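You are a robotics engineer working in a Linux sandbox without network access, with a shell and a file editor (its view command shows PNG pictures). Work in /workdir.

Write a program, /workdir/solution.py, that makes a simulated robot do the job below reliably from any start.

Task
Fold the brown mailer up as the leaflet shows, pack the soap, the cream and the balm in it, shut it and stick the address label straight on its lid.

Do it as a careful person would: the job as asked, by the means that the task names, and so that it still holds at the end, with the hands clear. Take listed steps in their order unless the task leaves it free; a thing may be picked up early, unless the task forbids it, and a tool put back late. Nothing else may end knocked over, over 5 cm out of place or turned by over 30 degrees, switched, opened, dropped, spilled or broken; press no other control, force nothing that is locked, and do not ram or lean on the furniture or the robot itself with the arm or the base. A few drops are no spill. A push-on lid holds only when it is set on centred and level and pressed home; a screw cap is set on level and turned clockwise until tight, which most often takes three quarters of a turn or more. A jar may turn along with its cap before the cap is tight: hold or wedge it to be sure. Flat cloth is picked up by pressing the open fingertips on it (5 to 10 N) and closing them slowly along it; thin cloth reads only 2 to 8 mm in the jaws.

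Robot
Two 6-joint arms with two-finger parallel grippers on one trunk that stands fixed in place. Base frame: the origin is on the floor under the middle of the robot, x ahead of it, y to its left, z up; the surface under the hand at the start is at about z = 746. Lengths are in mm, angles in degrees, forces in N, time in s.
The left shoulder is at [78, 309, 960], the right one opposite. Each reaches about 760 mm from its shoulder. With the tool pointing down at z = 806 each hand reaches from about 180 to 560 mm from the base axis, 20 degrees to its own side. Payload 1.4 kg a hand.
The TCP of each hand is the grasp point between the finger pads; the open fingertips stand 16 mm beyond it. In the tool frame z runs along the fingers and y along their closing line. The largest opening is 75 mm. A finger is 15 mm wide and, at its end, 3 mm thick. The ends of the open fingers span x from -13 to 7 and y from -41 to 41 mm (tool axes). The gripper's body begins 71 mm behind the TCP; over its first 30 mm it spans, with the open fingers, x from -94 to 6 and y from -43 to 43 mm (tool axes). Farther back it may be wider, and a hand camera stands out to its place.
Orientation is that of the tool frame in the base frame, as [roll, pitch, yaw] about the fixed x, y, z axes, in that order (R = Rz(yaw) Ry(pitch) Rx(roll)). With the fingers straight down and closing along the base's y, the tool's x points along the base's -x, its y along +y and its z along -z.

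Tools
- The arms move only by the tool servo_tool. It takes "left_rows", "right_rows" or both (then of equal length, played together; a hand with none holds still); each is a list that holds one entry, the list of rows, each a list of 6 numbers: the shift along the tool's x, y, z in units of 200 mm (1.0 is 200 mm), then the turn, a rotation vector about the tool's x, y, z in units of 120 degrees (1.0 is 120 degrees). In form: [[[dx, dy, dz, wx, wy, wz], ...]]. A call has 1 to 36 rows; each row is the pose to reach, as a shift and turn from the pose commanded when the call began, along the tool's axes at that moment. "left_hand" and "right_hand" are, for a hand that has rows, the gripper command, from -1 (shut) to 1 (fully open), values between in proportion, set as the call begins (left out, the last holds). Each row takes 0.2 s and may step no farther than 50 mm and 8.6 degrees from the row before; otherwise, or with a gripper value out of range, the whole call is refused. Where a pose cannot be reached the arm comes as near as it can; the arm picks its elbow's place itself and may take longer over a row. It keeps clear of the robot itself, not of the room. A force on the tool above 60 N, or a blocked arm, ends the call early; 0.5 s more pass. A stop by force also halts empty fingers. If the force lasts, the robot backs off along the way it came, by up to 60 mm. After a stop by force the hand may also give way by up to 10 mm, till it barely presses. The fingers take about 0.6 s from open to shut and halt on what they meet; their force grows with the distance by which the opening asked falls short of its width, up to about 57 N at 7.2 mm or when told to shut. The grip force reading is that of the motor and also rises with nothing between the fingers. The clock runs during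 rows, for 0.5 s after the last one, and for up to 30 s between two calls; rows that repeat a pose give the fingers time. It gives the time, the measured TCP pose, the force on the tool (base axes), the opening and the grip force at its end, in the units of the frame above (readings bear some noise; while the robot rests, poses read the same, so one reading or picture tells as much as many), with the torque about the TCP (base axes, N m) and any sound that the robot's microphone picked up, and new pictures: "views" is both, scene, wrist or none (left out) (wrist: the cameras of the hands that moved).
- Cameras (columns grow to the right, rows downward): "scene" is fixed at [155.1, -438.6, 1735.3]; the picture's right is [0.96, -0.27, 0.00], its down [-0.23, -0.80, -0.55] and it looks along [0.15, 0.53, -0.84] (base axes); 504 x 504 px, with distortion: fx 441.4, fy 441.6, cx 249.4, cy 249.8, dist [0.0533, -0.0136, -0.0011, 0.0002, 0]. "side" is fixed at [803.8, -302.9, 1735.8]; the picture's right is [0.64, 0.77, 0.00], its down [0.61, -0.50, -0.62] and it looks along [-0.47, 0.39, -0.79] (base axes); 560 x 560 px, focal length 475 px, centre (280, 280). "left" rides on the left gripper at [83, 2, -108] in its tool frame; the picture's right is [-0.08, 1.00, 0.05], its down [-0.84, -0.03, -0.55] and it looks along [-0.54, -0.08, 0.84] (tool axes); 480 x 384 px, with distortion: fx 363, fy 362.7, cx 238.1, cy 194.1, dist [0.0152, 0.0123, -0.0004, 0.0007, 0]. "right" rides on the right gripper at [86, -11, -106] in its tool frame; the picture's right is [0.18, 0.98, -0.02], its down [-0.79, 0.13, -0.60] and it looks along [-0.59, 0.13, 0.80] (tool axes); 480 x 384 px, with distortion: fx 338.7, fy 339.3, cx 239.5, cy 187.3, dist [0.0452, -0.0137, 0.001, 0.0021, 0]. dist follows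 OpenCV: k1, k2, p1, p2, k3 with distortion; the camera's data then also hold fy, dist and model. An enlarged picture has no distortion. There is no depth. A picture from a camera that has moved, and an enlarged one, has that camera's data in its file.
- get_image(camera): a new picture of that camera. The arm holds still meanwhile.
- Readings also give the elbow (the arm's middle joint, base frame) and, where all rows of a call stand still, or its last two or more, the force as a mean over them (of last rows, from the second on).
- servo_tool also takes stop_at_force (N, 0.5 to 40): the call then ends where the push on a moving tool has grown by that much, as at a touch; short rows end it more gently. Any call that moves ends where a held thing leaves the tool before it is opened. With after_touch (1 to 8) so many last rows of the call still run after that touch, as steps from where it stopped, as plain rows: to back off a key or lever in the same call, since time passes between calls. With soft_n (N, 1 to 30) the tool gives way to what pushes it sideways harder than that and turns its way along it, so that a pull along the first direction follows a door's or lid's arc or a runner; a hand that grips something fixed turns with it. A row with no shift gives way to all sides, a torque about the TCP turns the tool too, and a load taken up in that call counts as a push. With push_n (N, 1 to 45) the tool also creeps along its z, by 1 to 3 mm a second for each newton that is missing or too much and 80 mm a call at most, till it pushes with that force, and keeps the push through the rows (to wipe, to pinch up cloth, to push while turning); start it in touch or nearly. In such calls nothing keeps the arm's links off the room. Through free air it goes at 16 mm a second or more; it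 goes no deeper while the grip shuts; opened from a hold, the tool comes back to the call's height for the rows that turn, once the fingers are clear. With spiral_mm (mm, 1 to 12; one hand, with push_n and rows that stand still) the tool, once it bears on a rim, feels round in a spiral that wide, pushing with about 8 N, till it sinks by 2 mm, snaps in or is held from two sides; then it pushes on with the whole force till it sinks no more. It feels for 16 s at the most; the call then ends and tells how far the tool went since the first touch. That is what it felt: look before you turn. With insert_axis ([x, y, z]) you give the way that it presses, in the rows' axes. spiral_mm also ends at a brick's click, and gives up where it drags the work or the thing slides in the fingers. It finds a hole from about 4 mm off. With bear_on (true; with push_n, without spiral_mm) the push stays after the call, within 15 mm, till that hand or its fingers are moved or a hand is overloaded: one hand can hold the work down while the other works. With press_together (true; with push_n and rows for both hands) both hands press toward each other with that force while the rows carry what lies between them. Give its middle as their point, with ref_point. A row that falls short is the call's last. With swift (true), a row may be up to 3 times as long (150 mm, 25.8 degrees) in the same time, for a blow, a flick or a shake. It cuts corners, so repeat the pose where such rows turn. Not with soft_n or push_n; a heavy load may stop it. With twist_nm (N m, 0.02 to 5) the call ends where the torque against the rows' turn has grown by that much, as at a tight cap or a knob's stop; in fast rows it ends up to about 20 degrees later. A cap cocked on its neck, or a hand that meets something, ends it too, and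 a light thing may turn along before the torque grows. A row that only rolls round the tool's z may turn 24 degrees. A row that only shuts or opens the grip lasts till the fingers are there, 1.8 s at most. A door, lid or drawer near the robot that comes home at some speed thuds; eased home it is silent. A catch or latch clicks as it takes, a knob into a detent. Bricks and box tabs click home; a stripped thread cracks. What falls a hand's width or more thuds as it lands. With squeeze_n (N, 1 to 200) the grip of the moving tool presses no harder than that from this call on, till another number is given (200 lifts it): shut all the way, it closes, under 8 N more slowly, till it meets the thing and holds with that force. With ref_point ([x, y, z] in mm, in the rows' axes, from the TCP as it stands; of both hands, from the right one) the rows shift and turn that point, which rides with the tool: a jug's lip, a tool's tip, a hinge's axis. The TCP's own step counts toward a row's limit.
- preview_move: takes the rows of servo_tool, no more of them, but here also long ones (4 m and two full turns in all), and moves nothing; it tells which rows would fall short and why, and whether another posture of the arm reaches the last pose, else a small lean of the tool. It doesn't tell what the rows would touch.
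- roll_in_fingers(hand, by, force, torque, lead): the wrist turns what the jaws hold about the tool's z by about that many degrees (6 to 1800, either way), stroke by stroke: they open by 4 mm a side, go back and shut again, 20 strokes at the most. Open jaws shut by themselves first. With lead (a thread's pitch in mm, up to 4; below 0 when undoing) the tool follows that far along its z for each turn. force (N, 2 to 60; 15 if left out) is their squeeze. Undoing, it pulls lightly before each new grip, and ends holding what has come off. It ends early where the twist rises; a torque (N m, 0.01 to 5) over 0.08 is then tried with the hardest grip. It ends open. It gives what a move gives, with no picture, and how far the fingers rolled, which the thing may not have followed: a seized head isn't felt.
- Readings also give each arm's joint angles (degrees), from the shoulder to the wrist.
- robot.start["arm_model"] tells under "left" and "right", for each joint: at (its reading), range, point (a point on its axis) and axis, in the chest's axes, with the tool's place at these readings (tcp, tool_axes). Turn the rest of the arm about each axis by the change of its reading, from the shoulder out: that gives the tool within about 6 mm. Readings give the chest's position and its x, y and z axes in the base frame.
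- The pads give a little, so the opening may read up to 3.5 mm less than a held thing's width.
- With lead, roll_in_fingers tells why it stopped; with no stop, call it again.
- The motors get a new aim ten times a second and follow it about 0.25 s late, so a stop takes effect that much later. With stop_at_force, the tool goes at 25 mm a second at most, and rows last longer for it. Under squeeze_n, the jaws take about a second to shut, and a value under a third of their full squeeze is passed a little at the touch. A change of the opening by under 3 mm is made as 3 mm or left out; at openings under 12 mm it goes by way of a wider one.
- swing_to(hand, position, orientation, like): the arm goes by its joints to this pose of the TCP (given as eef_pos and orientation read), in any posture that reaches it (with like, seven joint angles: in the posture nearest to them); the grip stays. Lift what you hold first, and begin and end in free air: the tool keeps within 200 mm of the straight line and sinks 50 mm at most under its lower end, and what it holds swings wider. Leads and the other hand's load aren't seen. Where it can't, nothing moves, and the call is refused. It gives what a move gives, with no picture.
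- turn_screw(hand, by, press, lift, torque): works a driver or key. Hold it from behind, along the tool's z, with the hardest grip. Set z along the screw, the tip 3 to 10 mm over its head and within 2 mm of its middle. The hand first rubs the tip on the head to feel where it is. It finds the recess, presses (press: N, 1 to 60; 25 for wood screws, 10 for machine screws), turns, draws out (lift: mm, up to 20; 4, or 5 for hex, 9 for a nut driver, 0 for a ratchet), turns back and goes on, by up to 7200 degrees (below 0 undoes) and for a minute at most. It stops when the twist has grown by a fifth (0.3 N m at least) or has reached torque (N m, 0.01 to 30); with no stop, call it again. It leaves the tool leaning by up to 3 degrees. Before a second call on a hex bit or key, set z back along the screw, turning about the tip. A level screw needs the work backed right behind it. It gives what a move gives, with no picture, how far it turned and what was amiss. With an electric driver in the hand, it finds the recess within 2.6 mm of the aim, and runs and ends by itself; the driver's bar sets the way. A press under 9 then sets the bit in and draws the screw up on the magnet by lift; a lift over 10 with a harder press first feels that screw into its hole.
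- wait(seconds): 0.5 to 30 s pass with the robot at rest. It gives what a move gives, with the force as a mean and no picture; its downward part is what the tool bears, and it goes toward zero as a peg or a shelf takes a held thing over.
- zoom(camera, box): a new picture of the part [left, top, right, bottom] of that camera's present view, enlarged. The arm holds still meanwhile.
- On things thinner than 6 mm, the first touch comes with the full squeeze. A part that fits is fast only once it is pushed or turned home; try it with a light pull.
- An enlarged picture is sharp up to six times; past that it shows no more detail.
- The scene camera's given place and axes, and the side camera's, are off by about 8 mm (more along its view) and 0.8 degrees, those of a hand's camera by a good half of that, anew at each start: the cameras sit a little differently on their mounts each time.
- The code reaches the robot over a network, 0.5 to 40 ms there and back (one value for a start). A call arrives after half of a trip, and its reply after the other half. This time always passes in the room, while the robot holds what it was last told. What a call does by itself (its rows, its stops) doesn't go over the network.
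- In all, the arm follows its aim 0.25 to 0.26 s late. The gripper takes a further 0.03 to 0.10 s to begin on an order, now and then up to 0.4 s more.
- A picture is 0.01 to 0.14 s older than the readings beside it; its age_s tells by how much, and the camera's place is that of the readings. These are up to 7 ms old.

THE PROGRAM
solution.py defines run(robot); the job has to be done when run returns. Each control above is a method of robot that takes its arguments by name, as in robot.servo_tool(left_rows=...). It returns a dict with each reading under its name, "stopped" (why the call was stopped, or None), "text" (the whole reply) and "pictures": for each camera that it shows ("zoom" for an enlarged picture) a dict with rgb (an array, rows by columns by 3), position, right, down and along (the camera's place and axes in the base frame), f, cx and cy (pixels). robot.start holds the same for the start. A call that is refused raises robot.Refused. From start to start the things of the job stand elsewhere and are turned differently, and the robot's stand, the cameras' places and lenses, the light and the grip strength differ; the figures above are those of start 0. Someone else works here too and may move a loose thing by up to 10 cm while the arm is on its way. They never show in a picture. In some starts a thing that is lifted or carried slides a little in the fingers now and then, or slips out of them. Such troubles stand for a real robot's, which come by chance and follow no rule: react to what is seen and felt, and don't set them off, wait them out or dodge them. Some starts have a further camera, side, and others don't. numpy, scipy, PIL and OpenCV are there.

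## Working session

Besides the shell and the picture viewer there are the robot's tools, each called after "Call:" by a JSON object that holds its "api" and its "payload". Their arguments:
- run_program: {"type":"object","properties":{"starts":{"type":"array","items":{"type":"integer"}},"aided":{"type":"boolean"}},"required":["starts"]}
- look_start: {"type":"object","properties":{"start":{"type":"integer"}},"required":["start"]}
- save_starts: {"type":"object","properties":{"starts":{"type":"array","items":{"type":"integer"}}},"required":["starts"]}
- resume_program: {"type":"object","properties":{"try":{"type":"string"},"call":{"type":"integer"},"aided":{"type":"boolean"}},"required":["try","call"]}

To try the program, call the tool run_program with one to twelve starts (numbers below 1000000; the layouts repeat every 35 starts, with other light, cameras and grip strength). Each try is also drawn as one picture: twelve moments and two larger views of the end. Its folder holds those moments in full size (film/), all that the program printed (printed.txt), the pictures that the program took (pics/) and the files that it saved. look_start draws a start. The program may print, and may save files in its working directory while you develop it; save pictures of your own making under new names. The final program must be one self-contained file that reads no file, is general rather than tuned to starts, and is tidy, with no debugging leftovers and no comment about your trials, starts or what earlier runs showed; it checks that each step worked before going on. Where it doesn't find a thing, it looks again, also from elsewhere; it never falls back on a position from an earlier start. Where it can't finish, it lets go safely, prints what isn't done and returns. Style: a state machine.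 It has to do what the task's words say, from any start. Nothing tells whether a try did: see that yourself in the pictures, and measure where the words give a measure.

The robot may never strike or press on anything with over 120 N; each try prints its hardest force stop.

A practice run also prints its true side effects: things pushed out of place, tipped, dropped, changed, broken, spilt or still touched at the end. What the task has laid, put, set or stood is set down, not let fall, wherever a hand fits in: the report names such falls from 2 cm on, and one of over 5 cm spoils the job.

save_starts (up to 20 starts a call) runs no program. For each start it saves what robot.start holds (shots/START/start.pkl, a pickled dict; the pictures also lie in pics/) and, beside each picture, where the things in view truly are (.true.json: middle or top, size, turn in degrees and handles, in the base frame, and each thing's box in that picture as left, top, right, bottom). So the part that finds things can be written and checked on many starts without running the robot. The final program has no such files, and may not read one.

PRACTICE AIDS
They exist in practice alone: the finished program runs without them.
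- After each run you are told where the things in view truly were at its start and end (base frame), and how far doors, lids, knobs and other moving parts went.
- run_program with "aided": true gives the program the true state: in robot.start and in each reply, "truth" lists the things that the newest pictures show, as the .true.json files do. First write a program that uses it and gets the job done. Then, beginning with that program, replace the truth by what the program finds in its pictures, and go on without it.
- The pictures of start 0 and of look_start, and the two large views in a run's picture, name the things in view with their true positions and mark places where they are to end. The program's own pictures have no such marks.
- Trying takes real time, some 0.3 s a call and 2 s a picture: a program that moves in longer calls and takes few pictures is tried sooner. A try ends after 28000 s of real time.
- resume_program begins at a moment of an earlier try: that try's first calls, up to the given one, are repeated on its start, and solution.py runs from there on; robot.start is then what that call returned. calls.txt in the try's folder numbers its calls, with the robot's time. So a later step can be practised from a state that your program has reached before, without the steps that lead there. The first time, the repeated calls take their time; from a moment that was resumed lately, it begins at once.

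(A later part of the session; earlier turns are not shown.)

Call:
{"api": "resume_program", "payload": {"try": "049_start31", "call": 207, "aided": true}}

```text
start 31: the program ran to its end; ended at 556 s after 52 calls; force stops 0; side effects: none; picture: runs/050_start31/film.png
truly, at the start (base frame, mm): brown mailer middle [376.0, -38.0, 746.0], turned -91.0 degrees; soap middle [579.0, 367.0, 759.0], turned -118.0 degrees; brown mailer inside top [380.0, -38.0, 747.0], turned -91.0 degrees; cream middle [484.0, 358.0, 760.0], turned 49.0 degrees; balm middle [420.0, 368.0, 759.0], turned -140.0 degrees; address label middle [374.0, -398.0, 819.0], turned -81.0 degrees; label feeder middle [399.0, -394.0, 782.0], turned -81.0 degrees; teal t-shirt middle [297.0, -599.0, 781.0], its own corners (two of the hem, then the upper outer ends) [[291.0, -678.0, 746.0], [285.0, -605.0, 746.0], [393.0, -556.0, 745.0], [210.0, -647.0, 745.0]], the middle of its top edge [315.0, -516.0, 749.0], 19% lying open; brown mailer right inner wall middle [374.0, -237.0, 746.0], turned to 0.0 degrees (shut 90.0, open 0.0); brown mailer right wall top middle [374.0, -203.0, 746.0], turned to 0.0 degrees (shut 90.0, open 0.0); washcloth middle [508.0, -575.0, 766.0], its own corners [[493.0, -622.0, 747.0], [571.0, -539.0, 747.0], [474.0, -552.0, 784.0], [410.0, -638.0, 747.0]], 28% lying open; brown mailer right front ear middle [288.0, -157.0, 746.0], turned to -0.0 degrees (shut 90.0, open 0.0); brown mailer right outer wall middle [375.0, -168.0, 746.0], turned to -0.0 degrees (shut 90.0, open 0.0); order board middle [484.0, 379.0, 747.0], turned -88.0 degrees; brown mailer right back ear middle [462.0, -159.0, 746.0], turned to 0.0 degrees (shut 90.0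, open 0.0); left drawer of the table middle [431.0, 290.0, 649.0], slid to 0.0 (shut 0.0, open 310.0)
truly, at the end (base frame, mm): brown mailer middle [231.0, 49.0, 746.0], turned -97.0 degrees; soap middle [579.0, 367.0, 759.0], turned -118.0 degrees; brown mailer inside top [235.0, 49.0, 747.0], turned -97.0 degrees; cream middle [484.0, 358.0, 760.0], turned 49.0 degrees; balm middle [420.0, 368.0, 759.0], turned -140.0 degrees; address label middle [374.0, -398.0, 819.0], turned -81.0 degrees; label feeder middle [399.0, -394.0, 782.0], turned -81.0 degrees; teal t-shirt middle [297.0, -599.0, 781.0], its own corners (two of the hem, then the upper outer ends) [[291.0, -678.0, 746.0], [285.0, -605.0, 746.0], [393.0, -556.0, 745.0], [210.0, -647.0, 745.0]], the middle of its top edge [315.0, -516.0, 749.0], 19% lying open; brown mailer left lid wing middle [288.0, 153.0, 863.0], turned to 3.3 degrees (shut 90.0, open 0.0); order board middle [484.0, 379.0, 747.0], turned -88.0 degrees; brown mailer left outer wall middle [244.0, 147.0, 778.0], turned to 89.6 degrees (shut 90.0, open 0.0); brown mailer left front ear middle [212.0, 147.0, 776.0], turned to 89.5 degrees (shut 90.0, open 0.0); brown mailer left inner wall middle [243.0, 140.0, 779.0], turned to 98.0 degrees (shut 90.0, open 0.0); brown mailer left back ear middle [274.0, 140.0, 775.0], turned to 89.5 degrees (shut 90.0, open 0.0); washcloth middle [508.0, -575.0, 766.0], its own corners [[493.0, -622.0, 747.0], [571.0, -539.0, 747.0], [474.0, -552.0, 784.0], [410.0, -638.0, 747.0]], 28% lying open; right drawer of the table middle [392.0, -309.0, 649.0], slid to 0.0 (shut 0.0, open 310.0)
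truly, parts that move: brown mailer right inner wall turns from 90 (shut) to 0 (open) degrees: 0 at the start, 0 to 110.2 on the way, 93 at the end; brown mailer right wall top turns from 90 (shut) to 0 (open) degrees: 0 at the start, 0 to 98.8 on the way, 86.3 at the end; brown mailer right front ear turns from 90 (shut) to 0 (open) degrees: -0 at the start, -0 to 98.2 on the way, 89.5 at the end; brown mailer right outer wall turns from 90 (shut) to 0 (open) degrees: -0 at the start, -0 to 90.5 on the way, 89.6 at the end; brown mailer right back ear turns from 90 (shut) to 0 (open) degrees: 0 at the start, 0 to 95.4 on the way, 89.5 at the end; left drawer of the table slides from 0 (shut) to 310 (open) mm: 0 at the start, 0 to 0 on the way, 0 at the end; brown mailer front wall turns from 90 (shut) to 0 (open) degrees: 89.6 at the start, 89.5 to 89.9 on the way, 89.9 at the end; brown mailer left front ear turns from 90 (shut) to 0 (open) degrees: 97.4 at the start, 89.4 to 97.4 on the way, 89.5 at the end
```

```bash
cd /workdir; tools/n | cut -c1-210
```

```text
[207 0s] choose right (36,) [0.]
[209 448s] took r at [-11.7 -94.6 42.3] err [0.3 0.4 0.3] F [ 0.3 -0. 1.1] w 8.60 Linner=98 Rback ear=90 Rfront ear=90 Rinner=94 Router=90 Rtop=87 back=89 box[388, -27, 746] yaw-2 tilt0 front=90
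[211 450s] look [0. 0. 0.] 
[211 450s] choose left (90, 20) [0. 0.7]
[213 460s] wing round l at [ 61.3 65.2 131.4] err [19.7 8.5 8.8] F [1.6 3.9 1.3] w 39.80 Llid wing=20 Ltop=81 box[386, -28, 746] yaw-1 tilt0 lid=13
[214 462s] wing pinched l at [ 62.1 60.7 128.1] err [12. 4. 5.7] F [-0.8 0.8 -0.2] w 18.70 Llid wing=16 lid=8
[216 468s] wing free l at [ 51.1 116.5 127.7] err [ 9.5 -0.2 5.2] F [-0.2 -0.9 1. ] w 39.80 Lback ear=90 Llid wing=11 box[381, -23, 746] yaw1 tilt0
[217 469s] look [-7.1 3.9 3. ] 
[217 469s] == CHECKPOINT left wing 
[217 469s] choose left (44,) [0.7]
[219 477s] took l at [-12.5 95.3 42.9] err [-0.5 0.3 0.9] F [0.1 0.3 0.3] w 8.60 Lfront ear=90 Louter=90 box[382, -23, 746] yaw1 tilt0
[223 481s] look [1. 0. 0.] 
[223 481s] choose right (90, 24) [0. 0.7]
[225 493s] wing round r at [ 61.8 -63.6 129.6] err [20.2 -6.9 7.1] F [-0.3 -2.5 1.4] w 39.40 Llid wing=3 Rlid wing=19 box[381, -22, 746] yaw0 tilt0 lid=15
[226 494s] wing pinched r at [ 63.4 -61.2 128.5] err [13.3 -4.5 6.1] F [-1.6 -0.2 0.5] w 18.30 Rlid wing=16 lid=9
[228 500s] wing free r at [ 50.7 -114.4 126.5] err [9.1 2.3 3.9] F [-1. 1.2 0.1] w 40.20 Rlid wing=12 box[376, -28, 746] yaw-1 tilt0
[229 501s] look [-4.9 -5.1 -2. ] 
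[229 501s] == CHECKPOINT wings 
[229 501s] choose right (65, 15, 70) [0. 0. 0.1]
[231 506s] tuck gripped r at [ 57.5 -13.9 200.2] err [-1.4 1.1 -2.6] F [-1.4 -0.2 -0.1] w 2.00 Rlid wing=7 box[378, -27, 746] yaw0 tilt0 lid=0
[232 509s] tuck turned r at [ 24.1 -13.9 181.2] err [-6.4 1.1 -2.1] F [0.6 0.6 2.8] w 2.00 box[380, -27, 746] yaw1 tilt0 lid=7 tuck flap=61
[236 517s] tuck free r at [ 23.3 -67. 217.1] err [-1.9 2.4 0.2] F [ 2.4 0.2 -1. ] w 26.10 box[381, -27, 746] yaw1 tilt0 tuck flap=32
[237 518s] look [5. 1.1 2. ] 
[237 518s] == CHECKPOINT tuck 
[237 518s] choose right (50, 32) [0.8 0.3 0.3]
[237 518s] q[ 20 49 47 81 34 -58] margin 7 plate 262 table 166 mate 80 bottom 38 boxes [35, 366, 190, 142]
[239 524s] forked r at [ 43.8 -5.1 135.7] err [ 6.2 -5.1 -13.8] F [6.8 1.1 3.3] w 42.90 lid=24 tuck flap=27
[243 531s] lid 15 r at [ 7.2 -7.6 124.7] err [ -9.4 -7.6 -17.3] F [ 5.3 0.5 -0.6] w 43.30 back=91 box[325, -9, 746] yaw-19 tilt0 lid=10
[244 532s] lid 30 r at [-10.9 -10.4 112.7] err [ -8.8 -10.4 -16.4] F [2.1 0.2 0.3] w 43.30 box[306, -5, 746] yaw-20 tilt0
[245 534s] lid 45 r at [-18.6 -10.7 99.9] err [ -1.7 -10.7 -11.8] F [ 1.4 -0.1 1.3] w 42.90 box[277, 2, 746] yaw-25 tilt0 lid=13
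[246 535s] lid 55 r at [-18.4 -6.8 94.9] err [ 5.5 -6.8 -3.4] F [ 1.5 -0.9 3.9] w 42.90 box[266, 7, 746] yaw-27 tilt0 lid=20
[247 536s] lid 64 r at [-21.3 -10.2 79.9] err [ 7. -10.2 -5.4] F [ 2.7 -1. 2.1] w 42.90 box[240, 39, 749] yaw-10 tilt6 lid=16
[248 538s] lid 72 r at [-16.3 -6. 82.2] err [14.1 -6. 8.8] F [2.5 0.1 3.6] w 42.90 box[239, 43, 751] yaw-6 tilt10 lid=22
[249 539s] rolled r at [-48.1 -10. 65.8] err [-10.9 -10. -14.4] F [-0.7 0.5 -2.4] w 43.30 box[233, 42, 746] yaw-8 tilt1 lid=10
[250 540s] opened r at [-52.8 -6.6 66. ] err [-5.4 -6.6 -8.5] F [1.3 0. 1.1] w 63.20 box[235, 44, 749] yaw-6 tilt7 lid=13
[251 542s] pressed r at [-52.2 -4.7 50.4] err [-2.2 -4.7 -5.8] F [2.1 0.6 2.5] w 62.80 box[234, 47, 750] yaw-4 tilt10 lid=16
[251 542s] click, click lid=16
[252 542s] pressed r at [-52.3 -11.6 42.7] err [ -2.3 -11.6 -13.4] F [ 3.2 -0.3 3.7] w 62.80 box[234, 46, 749] yaw-5 tilt7 lid=18
[252 542s] click, click lid=18
[253 543s] pressed r at [-55.1 -22.6 29.7] err [ -5.1 -22.6 -26.4] F [ 4.9 -1. 5.7] w 62.40 box[235, 43, 746] yaw-10 tilt1 lid=25
[253 543s] click, click lid=25
[255 546s] off r at [-48.7 -1.2 106.4] err [ 1.4 -1.2 0.3] F [-1. 0. -2.2] w 63.20 box[231, 49, 746] yaw-7 tilt1 lid=10
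[255 546s] lid=10 tuck flap=27
[257 556s] box[231, 49, 746] yaw-7 tilt0
[259 556s] == CHECKPOINT shut 
[259 556s] wall 241 cpu 3
```

```bash
cd /workdir
python3 - <<'E'
s=open('src/c_rig.py').read()
s=s.replace('''    def joints(self, pose, slack=0.0):''','''    def lag(self):
        """The further push that would bring the fingertips to where they are wanted."""
        leads = np.stack([self.lead(self.q, axis) for axis in np.eye(3)], 1)
        return np.linalg.lstsq(leads / FRICTION[:, None], (self.wanted - self.q) / FRICTION, rcond=None)[0]

    def joints(self, pose, slack=0.0):''')
open('src/c_rig.py','w').write(s)
s=open('src/f_moves.py').read()
s+='''
    def guide(self, hand, poses, ways, force, limits, speed=40):
        """Push through the poses along these ways, as hard as it takes to keep up, within limits."""
        for pose, way in zip(poses, ways):
            self.shove(hand, [pose], [force * way], speed)
            force = np.clip(force + 0.8 * self.arms[hand].lag() @ way, *limits)
            st(self, "guide %.1f" % force, hand)  # TRACE
        return force
'''
open('src/f_moves.py','w').write(s)
s=open('src/k_lid.py').read()
a=s.index("    def fold_wing"); b=s.index("    def break_tuck")
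s=s[:a]+'''    def on_wing(self, hand, lean, angle):
        s = SIGN[hand]
        rim = self.rim(hand + " wing", (LID_AT + 66, s * (WING_AT + 26)), 0, self.shape({hand + " wing": angle}))
        return fork(rim, s, THICK, 90, -s * lean)

    def take_wing(self, hand, lean, angle):
        pose = self.on_wing(hand, lean, angle)
        self.go(hand, pose @ frame(p=(0, 0, -50)), 32, [pose])
        self.rig.grip(hand, 0)
        st(self, "wing gripped", hand)  # TRACE
        if not 1 < self.arms[hand].opening < 5:
            raise Failure("the wing is not in the fingers")

    def turn_wing(self, hand):
        """Grip the wing and turn it, so that its crease gives and the lid's does not."""
        wing = hand + " wing"
        now = self.angles.get(wing, 0.0)
        lean, end = self.choose(
            hand, [(abs(b - 45) / 100 + (150 - e) / 50, (b, e)) for b in range(35, 61, 5) for e in range(90, 151, 5)],
            [(lambda b, e, k=k: self.on_wing(hand, b, now + k * (e - now)), self.angles, 30 if k < 1 else THICK)
             for k in (0, 0.6, 1)], skip=[wing])
        rest = SPRING * (end - 11)
        self.take_wing(hand, lean, now)
        self.rig.line(hand, [self.on_wing(hand, lean, a) for a in np.linspace(now, end, 22)])
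        st(self, "wing turned", hand)  # TRACE
        self.rig.call("wait", seconds=3)
        self.rig.line(hand, [self.on_wing(hand, lean, a) for a in np.linspace(end, rest, 10)])
        self.rig.grip(hand, 26, 2)
        self.rig.line(hand, [self.arms[hand].goal @ frame(p=(0, 0, -50))])
        st(self, "wing free", hand)  # TRACE
        self.angles[wing] = rest - 6

    def pinch_wing(self, hand, end=155):
        """One finger pushes the wing on round and pinches it toward the other, which backs the lid."""
        s, opening, inward = SIGN[hand], 38, 30
        crease = self.rim("lid", (LID_AT + 58, s * WING_AT), s * 90)

        def at(lean, out, opening=opening):
            return fork(crease, s, opening, 90, s * lean, out, -2 * (opening > 30))

        lean, = self.choose(hand, [(abs(b - 28) / 60, (b,)) for b in range(12, 37, 4)],
                            [(lambda b, k=k: at(b, k), self.angles, opening) for k in (45, -inward)], skip=[hand + " wing"])
        self.go(hand, at(lean, 50), opening, [at(lean, 18)])
        steps = (0, -15, -inward)
        self.guide(hand, [at(lean, k) for k in steps], [crease[:3, :3] @ unit(vec(0, -opening, k)) for k in steps], 2.5, (1, 8))
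        narrow = inward * math.tan(math.radians(180 - end)) + THICK
        self.shove(hand, [at(lean, -inward, narrow)] * 3, [-3 * crease[:3, 1]] * 3, 40, narrow)
        st(self, "wing pinched", hand)  # TRACE
        self.rig.call("wait", seconds=4)
        self.shove(hand, [at(lean, -inward), at(lean, 30)], [np.zeros(3)] * 2, 70, opening)
        st(self, "wing free", hand)  # TRACE
        self.angles[hand + " wing"] = 88

'''+s[b:]
s=s.replace('''        steps = np.linspace(tuck, bend, 5)
        self.shove(hand, [forked(*pick, a, lid) for a in steps], [-(a - tuck) / 12 * EZ for a in steps], 30)
        st(self, "forked", hand)  # TRACE
        self.let_go(other(hand), 30, 36)
''','''        steps = np.linspace(tuck, bend, 8)[1:]
        force = self.guide(hand, [forked(*pick, a, lid) for a in steps],
                           [self.panel("tuck", self.shape({"tuck": a}))[:3, 2] for a in steps], 3, (1, 8))
        self.rig.grip(other(hand), 26, 2)
        self.rig.line(other(hand), [self.arms[other(hand)].goal @ frame(p=(0, 0, -50))])
''').replace("4.5 * forked","force * forked")
s=s.replace('''corner = self.rim("lid", (TUCK_AT, 0), 0)''','''corner = self.rim("lid", (TUCK_AT, 0), 0)''')
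open('src/k_lid.py','w').write(s)
E
cat > exp/e17.py <<'E'
def main(robot):
    job=revive(Closer,robot); rig=job.rig; true_obstacles(job); rig.heard=''
    job.take_side('right'); true_look(job)
    job.turn_wing('left'); true_look(job); job.pinch_wing('left'); true_look(job); checkpoint(job,'left wing')
    job.take_side('left'); job.let_go('right'); true_look(job)
    job.turn_wing('right'); true_look(job); job.pinch_wing('right'); true_look(job); checkpoint(job,'wings')
    snap(job,130,at=(0,0,60))
E
tools/bm e17 049_start31/ck_207.pkl 31 30
```

```text
[207 0s] choose right (36,) [0.]
[211 5s] choose left (50, 95) [0.  0.  0.3]
[219 22s] choose left (20,) [0.  0.7]
[227 33s] == CHECKPOINT left wing TRUE 
[227 33s] choose left (48,) [0.3]
[233 43s] choose right (50, 100) [0.  0.  0.3]
[241 60s] choose right (24,) [0.6 0.7]
[249 71s] == CHECKPOINT wings TRUE 
[251 71s] wall 1 cpu 2
```

Call:
{"api": "resume_program", "payload": {"try": "049_start31", "call": 207, "aided": true}}

```text
start 31: the program ran to its end; ended at 539 s after 44 calls; force stops 0; side effects: order left side is still touched; order left inner is still touched; picture: runs/051_start31/film.png
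truly, at the start (base frame, mm): brown mailer middle [376.0, -38.0, 746.0], turned -91.0 degrees; soap middle [579.0, 367.0, 759.0], turned -118.0 degrees; brown mailer inside top [380.0, -38.0, 747.0], turned -91.0 degrees; cream middle [484.0, 358.0, 760.0], turned 49.0 degrees; balm middle [420.0, 368.0, 759.0], turned -140.0 degrees; address label middle [374.0, -398.0, 819.0], turned -81.0 degrees; label feeder middle [399.0, -394.0, 782.0], turned -81.0 degrees; teal t-shirt middle [297.0, -599.0, 781.0], its own corners (two of the hem, then the upper outer ends) [[291.0, -678.0, 746.0], [285.0, -605.0, 746.0], [393.0, -556.0, 745.0], [210.0, -647.0, 745.0]], the middle of its top edge [315.0, -516.0, 749.0], 19% lying open; brown mailer right inner wall middle [374.0, -237.0, 746.0], turned to 0.0 degrees (shut 90.0, open 0.0); brown mailer right wall top middle [374.0, -203.0, 746.0], turned to 0.0 degrees (shut 90.0, open 0.0); washcloth middle [508.0, -575.0, 766.0], its own corners [[493.0, -622.0, 747.0], [571.0, -539.0, 747.0], [474.0, -552.0, 784.0], [410.0, -638.0, 747.0]], 28% lying open; brown mailer right front ear middle [288.0, -157.0, 746.0], turned to -0.0 degrees (shut 90.0, open 0.0); brown mailer right outer wall middle [375.0, -168.0, 746.0], turned to -0.0 degrees (shut 90.0, open 0.0); order board middle [484.0, 379.0, 747.0], turned -88.0 degrees; brown mailer right back ear middle [462.0, -159.0, 746.0], turned to 0.0 degrees (shut 90.0, open 0.0); left drawer of the table middle [431.0, 290.0, 649.0], slid to 0.0 (shut 0.0, open 310.0)
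truly, at the end (base frame, mm): brown mailer middle [388.0, -26.0, 746.0], turned -91.0 degrees; soap middle [579.0, 367.0, 759.0], turned -118.0 degrees; brown mailer inside top [392.0, -26.0, 747.0], turned -91.0 degrees; cream middle [484.0, 358.0, 760.0], turned 49.0 degrees; balm middle [420.0, 368.0, 759.0], turned -140.0 degrees; address label middle [374.0, -398.0, 819.0], turned -81.0 degrees; brown mailer left front ear middle [358.0, 69.0, 776.0], turned to 89.5 degrees (shut 90.0, open 0.0); brown mailer left wall top middle [390.0, 69.0, 809.0], turned to 80.9 degrees (shut 90.0, open 0.0); brown mailer left inner wall middle [390.0, 66.0, 779.0], turned to 99.5 degrees (shut 90.0, open 0.0); brown mailer left outer wall middle [390.0, 72.0, 778.0], turned to 89.7 degrees (shut 90.0, open 0.0); brown mailer right lid wing middle [418.0, -114.0, 864.0], turned to 90.6 degrees (shut 90.0, open 0.0); brown mailer left back ear middle [421.0, 68.0, 776.0], turned to 89.5 degrees (shut 90.0, open 0.0); brown mailer right wall top middle [386.0, -122.0, 809.0], turned to 86.1 degrees (shut 90.0, open 0.0); brown mailer left lid wing middle [423.0, 59.0, 864.0], turned to 92.1 degrees (shut 90.0, open 0.0); brown mailer front wall middle [331.0, -25.0, 777.0], turned to 89.6 degrees (shut 90.0, open 0.0); brown mailer right outer wall middle [386.0, -125.0, 778.0], turned to 89.6 degrees (shut 90.0, open 0.0)
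truly, parts that move: brown mailer right inner wall turns from 90 (shut) to 0 (open) degrees: 0 at the start, 0 to 93.8 on the way, 93.3 at the end; brown mailer right wall top turns from 90 (shut) to 0 (open) degrees: 0 at the start, 0 to 86.7 on the way, 86.1 at the end; brown mailer right front ear turns from 90 (shut) to 0 (open) degrees: -0 at the start, -0 to 90 on the way, 89.7 at the end; brown mailer right outer wall turns from 90 (shut) to 0 (open) degrees: -0 at the start, -0 to 90.4 on the way, 89.6 at the end; brown mailer right back ear turns from 90 (shut) to 0 (open) degrees: 0 at the start, 0 to 90 on the way, 89.5 at the end; left drawer of the table slides from 0 (shut) to 310 (open) mm: 0 at the start, 0 to 0 on the way, 0 at the end; brown mailer right lid wing turns from 90 (shut) to 0 (open) degrees: 0.2 at the start, 0.2 to 155.8 on the way, 90.6 at the end; right drawer of the table slides from 0 (shut) to 310 (open) mm: 0 at the start, 0 to 0 on the way, 0 at the end
```

```bash
cd /workdir; tools/n | cut -c1-210
```

```text
[207 0s] choose right (36,) [0.]
[209 448s] took r at [-11.3 -94.5 42.6] err [0.7 0.4 0.6] F [ 0.1 -0.2 1. ] w 9.00 Linner=98 Rback ear=90 Rfront ear=90 Rinner=94 Router=90 Rtop=87 back=89 box[388, -27, 746] yaw-2 tilt0 front=90
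[211 450s] look [-0. 1. 0.] box[388, -26, 746] yaw-2 tilt0
[211 450s] choose left (55, 90) [0. 0. 0.]
[213 458s] wing gripped l at [ 59.9 112.3 128.9] err [-0.8 -0.3 -1.4] F [-2.3 0.5 0.1] w 2.00 Llid wing=-6 Louter=90 Ltop=81
[214 463s] wing turned l at [ 31.1 88.5 129.2] err [-1. 1.8 -1.5] F [-1. 4.1 -1.3] w 2.00 Llid wing=89 box[387, -26, 746] yaw-1 tilt0
[218 471s] wing free l at [ 7.2 128.8 161.5] err [ 0.5 -0.5 1.9] F [ 0.6 -0.5 2.1] w 26.10 Llid wing=49
[219 472s] look [-1. 1. 1.] 
[219 472s] choose left (20,) [0. 0.7]
[221 478s] guide 2.6 l at [ 40.7 86.3 123.3] err [-0.2 -0.4 1. ] F [0.8 2.7 0.7] w 38.20 Llid wing=98
[222 479s] guide 2.4 l at [ 40. 70.3 123.8] err [-0.9 -1.4 1.5] F [-0.2 1.4 1.2] w 38.20 Llid wing=120 lid=-2
[223 480s] guide 2.7 l at [ 42.2 56.3 121.9] err [ 1.3 -0.4 -0.4] F [-1.1 1.1 1.8] w 38.20 Llid wing=136 box[387, -27, 746] yaw-1 tilt0
[224 481s] wing pinched l at [ 46.5 52.1 123.3] err [-2.9 -4.6 0.9] F [-2.7 1.1 0.5] w 17.20 Llid wing=158
[226 488s] wing free l at [ 40.7 115.8 120.2] err [-0.2 -0.9 -2.2] F [-4.7 -1.7 0. ] w 38.20 Llid wing=92
[227 489s] look [-1. -0. 1.] 
[227 489s] == CHECKPOINT left wing 
[227 489s] choose left (48,) [0.5]
[229 496s] took l at [-14.6 96.2 42.6] err [-2.6 1.3 0.6] F [ 0.5 -0. 0.2] w 8.60 
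[233 500s] look [-1. -0. 1.] 
[233 500s] choose right (50, 100) [0. 0. 0.3]
[235 508s] wing gripped r at [ 55. -112.2 129.5] err [-1.3 0.5 -0.9] F [-1.3 -0.4 1.4] w 2.00 
[236 513s] wing turned r at [ 30.3 -82.1 129.7] err [-0.4 0. -0.6] F [-1. -2. 0.4] w 2.00 Rlid wing=100 lid=0
[240 521s] wing free r at [ 2.6 -120.8 164.3] err [0.2 1. 1.9] F [1.6 1.1 0. ] w 26.10 Rlid wing=56
[241 522s] look [-1. -0. 1.] 
[241 522s] choose right (24,) [0.7 0.7]
[243 528s] guide 1.5 r at [ 39.5 -84.4 122.2] err [-1. 2.3 -0.1] F [ 1.1 -1.9 0.3] w 38.20 Rlid wing=98 box[387, -27, 747] yaw-1 tilt1
[244 529s] guide 1.6 r at [ 40.3 -71.6 121.7] err [-0.2 0.1 -0.5] F [ 2.5 -2.6 -0.6] w 38.20 Rlid wing=116 box[388, -26, 747] yaw-1 tilt1
[245 530s] guide 1.8 r at [ 41.5 -57.7 123. ] err [ 1. -1. 0.7] F [ 1.8 -2.4 -0.3] w 38.20 Rlid wing=132 lid=-1
[246 532s] wing pinched r at [ 46.9 -53.5 123.5] err [-2. 3.2 1.2] F [-3. -0.5 0.1] w 17.20 Rlid wing=156 lid=0
[248 538s] wing free r at [ 40.9 -116.6 120.8] err [ 0.4 0.1 -1.5] F [ 0.3 0.7 -0.4] w 38.20 Rlid wing=91 box[388, -26, 746] yaw-1 tilt0
[249 539s] look [-0. 1. 1.] 
[249 539s] == CHECKPOINT wings 
[251 539s] wall 202 cpu 2
```

```bash
cd /workdir
cat > /tmp/t.py <<'E'
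import sys; sys.path.insert(0,'/workdir/tools')
from ctx import ctx
g,job=ctx('051_start31/ck_249.pkl','Closer'); globals().update(g)
job.obstacles={}
print(job.arms['right'].chain.low,job.arms['right'].chain.high)
for x,y in((390,-30),(390,40),(430,0),(470,0),(430,60),(500,0)):
    job.place=placed(x,y,0); s=-1; hand='right'
    def at(lean, v, angle):
        rim = job.rim("tuck", (TUCK_AT + 30, s * v), 0, job.shape({"tuck": angle}))
        return fork(rim, s, THICK, 90, -s * lean)
    out=[]
    for b in (20,30,40,50,60,70,80):
        A=np.arange(0,131,5); st_=job.strain(hand,[at(b,15,a) for a in A],job.angles,3,['tuck'],False)
        ok=np.cumprod(st_<.6).sum(); out.append((b,int(A[ok-1]) if ok else -1))
    print(x,y,out)
E
python3 /tmp/t.py
```

```text
[-148.  -88.    2.  -88.    2. -118.] [173. 118. 175.  88. 178. 118.]
390 -30 [(20, 80), (30, 75), (40, 75), (50, 75), (60, 70), (70, 70), (80, 70)]
390 40 [(20, -1), (30, 80), (40, 80), (50, 75), (60, 75), (70, 70), (80, 70)]
430 0 [(20, -1), (30, 80), (40, 80), (50, 75), (60, 75), (70, 75), (80, 70)]
470 0 [(20, -1), (30, -1), (40, 80), (50, 80), (60, 80), (70, 80), (80, 70)]
430 60 [(20, -1), (30, -1), (40, 80), (50, 80), (60, 80), (70, 80), (80, 70)]
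500 0 [(20, -1), (30, -1), (40, -1), (50, 80), (60, 80), (70, 80), (80, 70)]
```

```bash
cd /workdir; python3 - <<'E'
s=open('src/k_lid.py').read()
s=s.replace('''0, self.shape({"tuck": angle}))
            return fork(rim, s, THICK, 90, -s * lean)''','''0, self.shape({"tuck": angle, "lid": min(0, 22 - 0.4 * angle)}))
            return fork(rim, s, THICK, 90, -s * lean)''').replace("(90 - e) / 60","(100 - e) / 40").replace("range(55, 91, 5)","range(70, 101, 5)")
s=s.replace('''[self.panel("tuck", self.shape({"tuck": a}))[:3, 2] for a in steps], 3, (1, 8))''','''[self.panel("tuck", self.shape({"tuck": a + np.interp(a, (70, 105), (24, 0))}))[:3, 2] for a in steps], 1.5, (1, 8))''')
s=s.replace("s, along = SIGN[hand], 40","s, along = SIGN[hand], 42")
s=s.replace('''        self.rig.grip(other(hand), 26, 2)
        self.rig.line(other(hand), [self.arms[other(hand)].goal @ frame(p=(0, 0, -50))])
''','''        self.rig.grip(other(hand), 20, 2)
        self.rig.line(other(hand), [self.arms[other(hand)].goal @ frame(p=(0, 0, -50))])
''')
open('src/k_lid.py','w').write(s)
E
cat > exp/e18.py <<'E'
def main(robot):
    job=revive(Closer,robot); rig=job.rig; true_obstacles(job); rig.heard=''
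    job.break_tuck('right'); true_look(job); checkpoint(job,'tuck')
    job.shut_lid('right'); job.angles.update(lid=90,tuck=90); job.park('right'); rig.call('wait',seconds=5); note(tr('lid','tuck flap')); snap(job,130,at=(0,0,60)); checkpoint(job,'shut')
E
tools/bm e18 051_start31/ck_249.pkl 31 30
```

```text
[249 0s] choose right (50, 35, 85) [0.  0.1 0.1]
[257 11s] == CHECKPOINT tuck TRUE 
[257 11s] choose right (50, 32) [0.  0.  0.2]
[277 37s]  TRUE 
[278 38s]  TRUE 
[279 39s]  TRUE 
[281 42s] TRUE 
[283 46s] TRUE 
[285 46s] == CHECKPOINT shut TRUE 
[285 46s] wall 1 cpu 2
```

Call:
{"api": "resume_program", "payload": {"try": "051_start31", "call": 249, "aided": true}}

```text
start 31: the program ran to its end; ended at 597 s after 37 calls; force stops 0; side effects: none; picture: runs/052_start31/film.png
truly, at the start (base frame, mm): brown mailer middle [376.0, -38.0, 746.0], turned -91.0 degrees; soap middle [579.0, 367.0, 759.0], turned -118.0 degrees; brown mailer inside top [380.0, -38.0, 747.0], turned -91.0 degrees; cream middle [484.0, 358.0, 760.0], turned 49.0 degrees; balm middle [420.0, 368.0, 759.0], turned -140.0 degrees; address label middle [374.0, -398.0, 819.0], turned -81.0 degrees; label feeder middle [399.0, -394.0, 782.0], turned -81.0 degrees; teal t-shirt middle [297.0, -599.0, 781.0], its own corners (two of the hem, then the upper outer ends) [[291.0, -678.0, 746.0], [285.0, -605.0, 746.0], [393.0, -556.0, 745.0], [210.0, -647.0, 745.0]], the middle of its top edge [315.0, -516.0, 749.0], 19% lying open; brown mailer right inner wall middle [374.0, -237.0, 746.0], turned to 0.0 degrees (shut 90.0, open 0.0); brown mailer right wall top middle [374.0, -203.0, 746.0], turned to 0.0 degrees (shut 90.0, open 0.0); washcloth middle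 [508.0, -575.0, 766.0], its own corners [[493.0, -622.0, 747.0], [571.0, -539.0, 747.0], [474.0, -552.0, 784.0], [410.0, -638.0, 747.0]], 28% lying open; brown mailer right front ear middle [288.0, -157.0, 746.0], turned to -0.0 degrees (shut 90.0, open 0.0); brown mailer right outer wall middle [375.0, -168.0, 746.0], turned to -0.0 degrees (shut 90.0, open 0.0); order board middle [484.0, 379.0, 747.0], turned -88.0 degrees; brown mailer right back ear middle [462.0, -159.0, 746.0], turned to 0.0 degrees (shut 90.0, open 0.0); left drawer of the table middle [431.0, 290.0, 649.0], slid to 0.0 (shut 0.0, open 310.0)
truly, at the end (base frame, mm): brown mailer middle [418.0, -36.0, 746.0], turned -90.0 degrees; soap middle [579.0, 367.0, 759.0], turned -118.0 degrees; brown mailer inside top [422.0, -36.0, 747.0], turned -90.0 degrees; cream middle [484.0, 358.0, 760.0], turned 49.0 degrees; balm middle [420.0, 368.0, 759.0], turned -140.0 degrees; address label middle [374.0, -398.0, 819.0], turned -81.0 degrees; label feeder middle [399.0, -394.0, 782.0], turned -81.0 degrees; teal t-shirt middle [297.0, -599.0, 781.0], its own corners (two of the hem, then the upper outer ends) [[291.0, -678.0, 746.0], [285.0, -605.0, 746.0], [393.0, -556.0, 745.0], [210.0, -647.0, 745.0]], the middle of its top edge [315.0, -516.0, 749.0], 19% lying open; order board middle [484.0, 379.0, 747.0], turned -88.0 degrees; washcloth middle [508.0, -575.0, 766.0], its own corners [[493.0, -622.0, 747.0], [571.0, -539.0, 747.0], [474.0, -552.0, 784.0], [410.0, -638.0, 747.0]], 28% lying open; right drawer of the table middle [392.0, -309.0, 649.0], slid to 0.0 (shut 0.0, open 310.0); brown mailer right lid wing middle [415.0, -123.0, 823.0], turned to 90.4 degrees (shut 90.0, open 0.0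); brown mailer right wall top middle [419.0, -131.0, 809.0], turned to 86.1 degrees (shut 90.0, open 0.0); brown mailer right front ear middle [388.0, -131.0, 776.0], turned to 89.7 degrees (shut 90.0, open 0.0); brown mailer right outer wall middle [419.0, -134.0, 778.0], turned to 89.6 degrees (shut 90.0, open 0.0); brown mailer right inner wall middle [419.0, -127.0, 778.0], turned to 93.3 degrees (shut 90.0, open 0.0)
truly, parts that move: brown mailer right inner wall turns from 90 (shut) to 0 (open) degrees: 0 at the start, 0 to 93.8 on the way, 93.3 at the end; brown mailer right wall top turns from 90 (shut) to 0 (open) degrees: 0 at the start, 0 to 86.7 on the way, 86.1 at the end; brown mailer right front ear turns from 90 (shut) to 0 (open) degrees: -0 at the start, -0 to 90 on the way, 89.7 at the end; brown mailer right outer wall turns from 90 (shut) to 0 (open) degrees: -0 at the start, -0 to 90.4 on the way, 89.6 at the end; brown mailer right back ear turns from 90 (shut) to 0 (open) degrees: 0 at the start, 0 to 90 on the way, 89.5 at the end; left drawer of the table slides from 0 (shut) to 310 (open) mm: 0 at the start, 0 to 0 on the way, 0 at the end; brown mailer right lid wing turns from 90 (shut) to 0 (open) degrees: 0.2 at the start, 0.2 to 155.8 on the way, 90.4 at the end; right drawer of the table slides from 0 (shut) to 310 (open) mm: 0 at the start, 0 to 0 on the way, 0 at the end
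```

```bash
cd /workdir; tools/n | cut -c1-210
```

```text
[249 0s] choose right (50, 35, 85) [0. 0.1 0.1]
[251 543s] tuck gripped r at [ 54.7 -35.2 202.8] err [-1.5 -0.2 -0. ] F [ 0.4 -0.3 0.9] w 2.00 Linner=100 Llid wing=92 Louter=90 Ltop=81 Rlid wing=90 Rtop=86 back=90 box[388, -26, 746] yaw-1 tilt0 front=90
[252 546s] tuck turned r at [ 48.3 -35.2 179.5] err [-1.8 -0.2 0.3] F [-1.2 -1.4 3.2] w 2.00 back=88 box[389, -25, 746] yaw-1 tilt0 lid=-5 tuck flap=81
[256 554s] tuck free r at [ 6.5 -80.8 220.8] err [0.8 0.2 1.7] F [2.3 0.8 0.6] w 26.10 back=90 lid=2 tuck flap=44
[257 555s] look [1. 2. 1.] 
[257 555s] == CHECKPOINT tuck 
[257 555s] choose right (50, 32) [0. 0. 0.1]
[259 560s] guide 1.0 r at [ 40.6 -1.9 188.1] err [-0.1 -1.9 -1.5] F [4.1 0.6 0.9] w 44.10 box[389, -26, 746] yaw-1 tilt0 lid=7
[260 560s] guide 1.8 r at [ 40.5 -0.9 183.5] err [ 3.6 -0.9 -0.1] F [4.5 1.2 2.4] w 44.10 tuck flap=51
[261 561s] guide 1.8 r at [ 39. -0.1 181.3] err [ 4.7 -0.1 4.4] F [ 3.7 -0.6 2.5] w 44.10 tuck flap=58
[262 562s] guide 1.9 r at [ 38.6 2. 177. ] err [5.8 2. 7.1] F [-1.8 0.9 3.2] w 44.10 tuck flap=66
[263 562s] guide 3.6 r at [ 35.6 3.8 174. ] err [ 3.1 3.8 11.2] F [ 3.4 -0.5 5.4] w 44.10 tuck flap=72
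[264 563s] guide 5.5 r at [ 35.2 3.9 168.2] err [ 1.6 3.9 12.6] F [ 0.9 -1.9 8.3] w 44.10 tuck flap=82
[265 564s] guide 8.0 r at [ 36.5 3.5 166.8] err [ 0.8 3.5 18. ] F [-3.5 -2.4 9.3] w 44.50 
[269 570s] lid 15 r at [ -0.1 0.5 133. ] err [-16.6 0.5 -8.6] F [5.1 2.4 4.2] w 44.50 Rinner=93 Router=90 box[390, -26, 746] yaw-1 tilt0 lid=30 tuck flap=107
[270 572s] lid 30 r at [-12.3 -8. 113.6] err [-10.2 -8. -15. ] F [1.7 1.1 3.3] w 44.50 Rfront ear=90 box[397, -35, 746] yaw-1 tilt0 lid=48 tuck flap=104
[271 573s] lid 45 r at [-20.8 -14.1 93.7] err [ -4.1 -14.1 -17.5] F [0.7 0.4 1.8] w 44.50 box[406, -41, 746] yaw0 tilt0 lid=65 tuck flap=90
[272 575s] !! {'stopped': 'stopped in row 4 (right hand): the held thing left the tool; the commanded pose is now the measured one'}
[273 576s] lid 55 r at [-24.2 -15.3 83.2] err [ -0.5 -15.3 -14.6] F [2. 0.4 4. ] w 44.10 box[417, -41, 746] yaw1 tilt0 lid=72 tuck flap=73
[274 577s] lid 64 r at [-24.8 -17.5 67.7] err [ 3.2 -17.5 -17.1] F [1.2 0.3 3.6] w 44.10 box[420, -43, 746] yaw0 tilt0 lid=80
[275 578s] lid 72 r at [-21.3 -17.8 61.5] err [ 8.6 -17.8 -11.4] F [ 0.4 -0.4 2.4] w 44.10 box[428, -43, 746] yaw1 tilt0 lid=82 tuck flap=71
[276 580s] rolled r at [-42.6 -5.7 71. ] err [-5.4 -5.7 -8.7] F [-2.6 -0.6 0.5] w 44.10 box[421, -36, 746] yaw-1 tilt0 lid=84 tuck flap=58
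[277 581s] opened r at [-51.7 -5.1 66.6] err [-4.3 -5.1 -7.2] F [2.6 1. 1.5] w 64.40 
[278 582s] pressed r at [-43.4 2.3 61.4] err [6.6 2.3 6. ] F [ 0.6 -0.3 4.7] w 64.40 tuck flap=50
[278 582s] lid=86 tuck flap=50
[279 583s] pressed r at [-44.2 1.3 58.6] err [5.8 1.3 3.1] F [-1. 0.7 7.6] w 64.40 tuck flap=47
[279 583s] lid=86 tuck flap=47
[280 584s] pressed r at [-45.2 -0.7 55.5] err [ 4.8 -0.7 0. ] F [ 1. 1.4 12.4] w 64.70 tuck flap=44
[280 584s] lid=87 tuck flap=44
[282 586s] off r at [-48.6 -2. 105.7] err [ 1.5 -2. 0.2] F [-0.4 0. -0.3] w 64.00 box[418, -35, 746] yaw0 tilt0 lid=63 tuck flap=46
[282 586s] lid=63 tuck flap=46
[284 596s] box[418, -36, 746] yaw0 tilt0
[286 596s] == CHECKPOINT shut 
[286 596s] wall 105 cpu 2
```

```bash
cd /workdir
python3 - <<'E'
s=open('src/k_lid.py').read()
a=s.index("    def shut_lid")
s=s[:a]+'''    def forked(self, hand, lean, tilt, opening, tuck, lid=0.0, off=0.0):
        """Tool pose astride the corner between lid and tuck, with one fingertip on the tuck."""
        corner = self.rim("lid", (TUCK_AT, 0), 0, self.shape({"lid": lid}))
        tip = polar(42, tuck) + polar(MID + off, tuck - 90) + (0, MID)
        return fork(corner, SIGN[hand], opening, tilt, -SIGN[hand] * lean, *(tip + polar(opening, -tilt)))

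    def pinch_tuck(self, hand):
        """Push the tuck on round and pinch it flat against the lid."""
        opening, tuck = 46, self.angles["tuck"]
        lean, = self.choose(hand, [(b / 150, (b,)) for b in range(0, 51, 5)],
                            [(lambda b, k=k: self.forked(hand, b, 92, opening, *k), self.shape({"tuck": k[0]}), opening)
                             for k in ((tuck, 0, 12), (140,))], False, ["tuck", "lid"])

        def push(first, last, force):
            steps = np.linspace(first, last, 4)[1:]
            ways = [self.panel("tuck", self.shape({"tuck": np.interp(a, (40, 70, 140), (64, 92, 92))}))[:3, 2] for a in steps]
            return self.guide(hand, [self.forked(hand, lean, 92, opening, a, 3) for a in steps], ways, force, (1, 6))

        self.go(hand, self.forked(hand, lean, 92, opening, tuck, 0, 14), opening)
        force = push(tuck, 76, 2.5)
        self.rig.grip(other(hand), 20, 2)
        self.rig.line(other(hand), [self.arms[other(hand)].goal @ frame(p=(0, 0, -60))])
        force = push(76, 118, force)
        self.shove(hand, [self.forked(hand, lean, 92, 36, 135)] * 2, [-force * EZ] * 2, 40, 36)
        st(self, "tuck down", hand)  # TRACE
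        self.rig.play({hand: [self.forked(hand, lean, 90, w, a) for w, a in ((28, 146), (18, 160), (6, 178), (6, 178))]},
                      {hand: 0}, {hand: [-2 * EZ]})
        st(self, "tuck pinched", hand)  # TRACE
        self.rig.call("wait", seconds=6)
        self.shove(hand, [self.forked(hand, lean, 92, opening, 112)] * 2, [np.zeros(3)] * 2, 40, opening)
        st(self, "tuck eased", hand)  # TRACE
        self.angles["tuck"] = 104

    def shut_lid(self, hand, bend=114):
        """Two fingertips take the corner between lid and tuck, which curls the tuck in, and swing it into the box."""
        opening = 46
        lean, tilt = self.choose(
            hand, [(b / 150 + abs(t - 120) / 80, (b, t)) for b in range(0, 51, 5) for t in range(95, 126, 10)],
            [(lambda b, t, k=k: self.forked(hand, b, t, opening, bend, k), self.shape({"tuck": bend, "lid": k}), opening)
             for k in (0, 72)], False, ["tuck", "lid", "front"])
        for a in (0, 15, 30, 45, 55, 64, 72):
            self.shove(hand, [self.forked(hand, lean, tilt, opening, bend, a)], [-2 * EZ], 40)
            st(self, f"lid {a}", hand)  # TRACE
        finger = vec(0, SIGN[hand] * opening / 2, TIP[2])
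        spot = apply(inv(self.panel("lid", self.shape({"lid": 72}))) @ self.arms[hand].goal, finger)

        def on_lid(lid, tilt, opening):
            return fork(self.rim("lid", (spot[0], 0), 0, self.shape({"lid": lid})), SIGN[hand], opening, tilt, -SIGN[hand] * lean)

        self.shove(hand, [on_lid(74, 140, opening)], [-2 * EZ], 40)
        st(self, "rolled", hand)  # TRACE
        self.shove(hand, [on_lid(76, 145, 64)] * 2, [-2 * EZ] * 2, 40, 64)
        st(self, "opened", hand)  # TRACE
        for force in (3, 8, 14):
            self.shove(hand, [on_lid(90, 160, 64)] * 2, [-force * EZ] * 2, 40)
            st(self, "pressed", hand); note(self.rig.heard, tr("lid", "tuck flap"))  # TRACE
        self.rig.call("wait", seconds=5)
        self.lift_off(hand, 70)
        st(self, "off", hand); note(tr("lid", "tuck flap"))  # TRACE
'''
open('src/k_lid.py','w').write(s)
E
cat > exp/e18.py <<'E'
def main(robot):
    job=revive(Closer,robot); rig=job.rig; true_obstacles(job); rig.heard=''
    job.pinch_tuck('right'); job.park('left'); true_look(job); checkpoint(job,'tuck set')
    job.shut_lid('right'); job.angles.update(lid=90,tuck=90); job.park('right'); rig.call('wait',seconds=5); note(tr('lid','tuck flap')); snap(job,130,at=(0,0,60)); checkpoint(job,'shut')
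E
tools/bm e18 052_start31/ck_257.pkl 31 30
```

```text
[257 0s] choose right (30,) [0. 0.]
[272 18s] == CHECKPOINT tuck set TRUE 
[272 18s] choose right (45, 115) [0. 0.]
[282 30s]  TRUE 
[283 31s]  TRUE 
[284 32s]  TRUE 
[287 35s] TRUE 
[289 39s] TRUE 
[291 39s] == CHECKPOINT shut TRUE 
[291 39s] wall 0 cpu 1
```

Call:
{"api": "resume_program", "payload": {"try": "052_start31", "call": 257, "aided": true}}

```text
start 31: the program ran to its end; ended at 615 s after 36 calls; force stops 0; side effects: order lid is still touched; order flap is still touched; picture: runs/053_start31/film.png
truly, at the start (base frame, mm): brown mailer middle [376.0, -38.0, 746.0], turned -91.0 degrees; soap middle [579.0, 367.0, 759.0], turned -118.0 degrees; brown mailer inside top [380.0, -38.0, 747.0], turned -91.0 degrees; cream middle [484.0, 358.0, 760.0], turned 49.0 degrees; balm middle [420.0, 368.0, 759.0], turned -140.0 degrees; address label middle [374.0, -398.0, 819.0], turned -81.0 degrees; label feeder middle [399.0, -394.0, 782.0], turned -81.0 degrees; teal t-shirt middle [297.0, -599.0, 781.0], its own corners (two of the hem, then the upper outer ends) [[291.0, -678.0, 746.0], [285.0, -605.0, 746.0], [393.0, -556.0, 745.0], [210.0, -647.0, 745.0]], the middle of its top edge [315.0, -516.0, 749.0], 19% lying open; brown mailer right inner wall middle [374.0, -237.0, 746.0], turned to 0.0 degrees (shut 90.0, open 0.0); brown mailer right wall top middle [374.0, -203.0, 746.0], turned to 0.0 degrees (shut 90.0, open 0.0); washcloth middle [508.0, -575.0, 766.0], its own corners [[493.0, -622.0, 747.0], [571.0, -539.0, 747.0], [474.0, -552.0, 784.0], [410.0, -638.0, 747.0]], 28% lying open; brown mailer right front ear middle [288.0, -157.0, 746.0],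 turned to -0.0 degrees (shut 90.0, open 0.0); brown mailer right outer wall middle [375.0, -168.0, 746.0], turned to -0.0 degrees (shut 90.0, open 0.0); order board middle [484.0, 379.0, 747.0], turned -88.0 degrees; brown mailer right back ear middle [462.0, -159.0, 746.0], turned to 0.0 degrees (shut 90.0, open 0.0); left drawer of the table middle [431.0, 290.0, 649.0], slid to 0.0 (shut 0.0, open 310.0)
truly, at the end (base frame, mm): brown mailer middle [275.0, -321.0, 897.0], turned 149.0 degrees; soap middle [579.0, 367.0, 759.0], turned -118.0 degrees; brown mailer inside top [272.0, -324.0, 895.0], turned 149.0 degrees; cream middle [484.0, 358.0, 760.0], turned 49.0 degrees; balm middle [420.0, 368.0, 759.0], turned -140.0 degrees; address label middle [374.0, -398.0, 819.0], turned -81.0 degrees; brown mailer tuck flap middle [254.0, -432.0, 984.0], turned to 134.1 degrees (shut 90.0, open 0.0); brown mailer lid middle [238.0, -426.0, 947.0], turned to 19.7 degrees (shut 90.0, open 0.0); brown mailer right lid wing middle [185.0, -369.0, 992.0], turned to 90.4 degrees (shut 90.0, open 0.0); brown mailer left lid wing middle [320.0, -451.0, 920.0], turned to 91.8 degrees (shut 90.0, open 0.0); brown mailer back wall middle [236.0, -372.0, 881.0], turned to 89.3 degrees (shut 90.0, open 0.0); brown mailer left wall top middle [342.0, -414.0, 899.0], turned to 81.1 degrees (shut 90.0, open 0.0); brown mailer front wall middle [306.0, -319.0, 953.0], turned to 89.7 degrees (shut 90.0, open 0.0); brown mailer right outer wall middle [195.0, -299.0, 958.0], turned to 89.6 degrees (shut 90.0, open 0.0); brown mailer left inner wall middle [342.0, -389.0, 880.0], turned to 98.1 degrees (shut 90.0, open 0.0); brown mailer left outer wall middle [348.0, -392.0, 877.0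], turned to 89.6 degrees (shut 90.0, open 0.0)
truly, parts that move: brown mailer right inner wall turns from 90 (shut) to 0 (open) degrees: 0 at the start, 0 to 93.3 on the way, 93.3 at the end; brown mailer right wall top turns from 90 (shut) to 0 (open) degrees: 0 at the start, 0 to 86.1 on the way, 86 at the end; brown mailer right front ear turns from 90 (shut) to 0 (open) degrees: -0 at the start, -0 to -0 on the way, -0 at the end; brown mailer right outer wall turns from 90 (shut) to 0 (open) degrees: -0 at the start, -0 to 89.6 on the way, 89.6 at the end; brown mailer right back ear turns from 90 (shut) to 0 (open) degrees: 0 at the start, 0 to 0 on the way, 0 at the end; left drawer of the table slides from 0 (shut) to 310 (open) mm: 0 at the start, 0 to 0 on the way, 0 at the end; brown mailer left front ear turns from 90 (shut) to 0 (open) degrees: 89.5 at the start, 89.5 to 89.6 on the way, 89.5 at the end; brown mailer left wall top turns from 90 (shut) to 0 (open) degrees: 80.9 at the start, 80.9 to 81.1 on the way, 81.1 at the end
```

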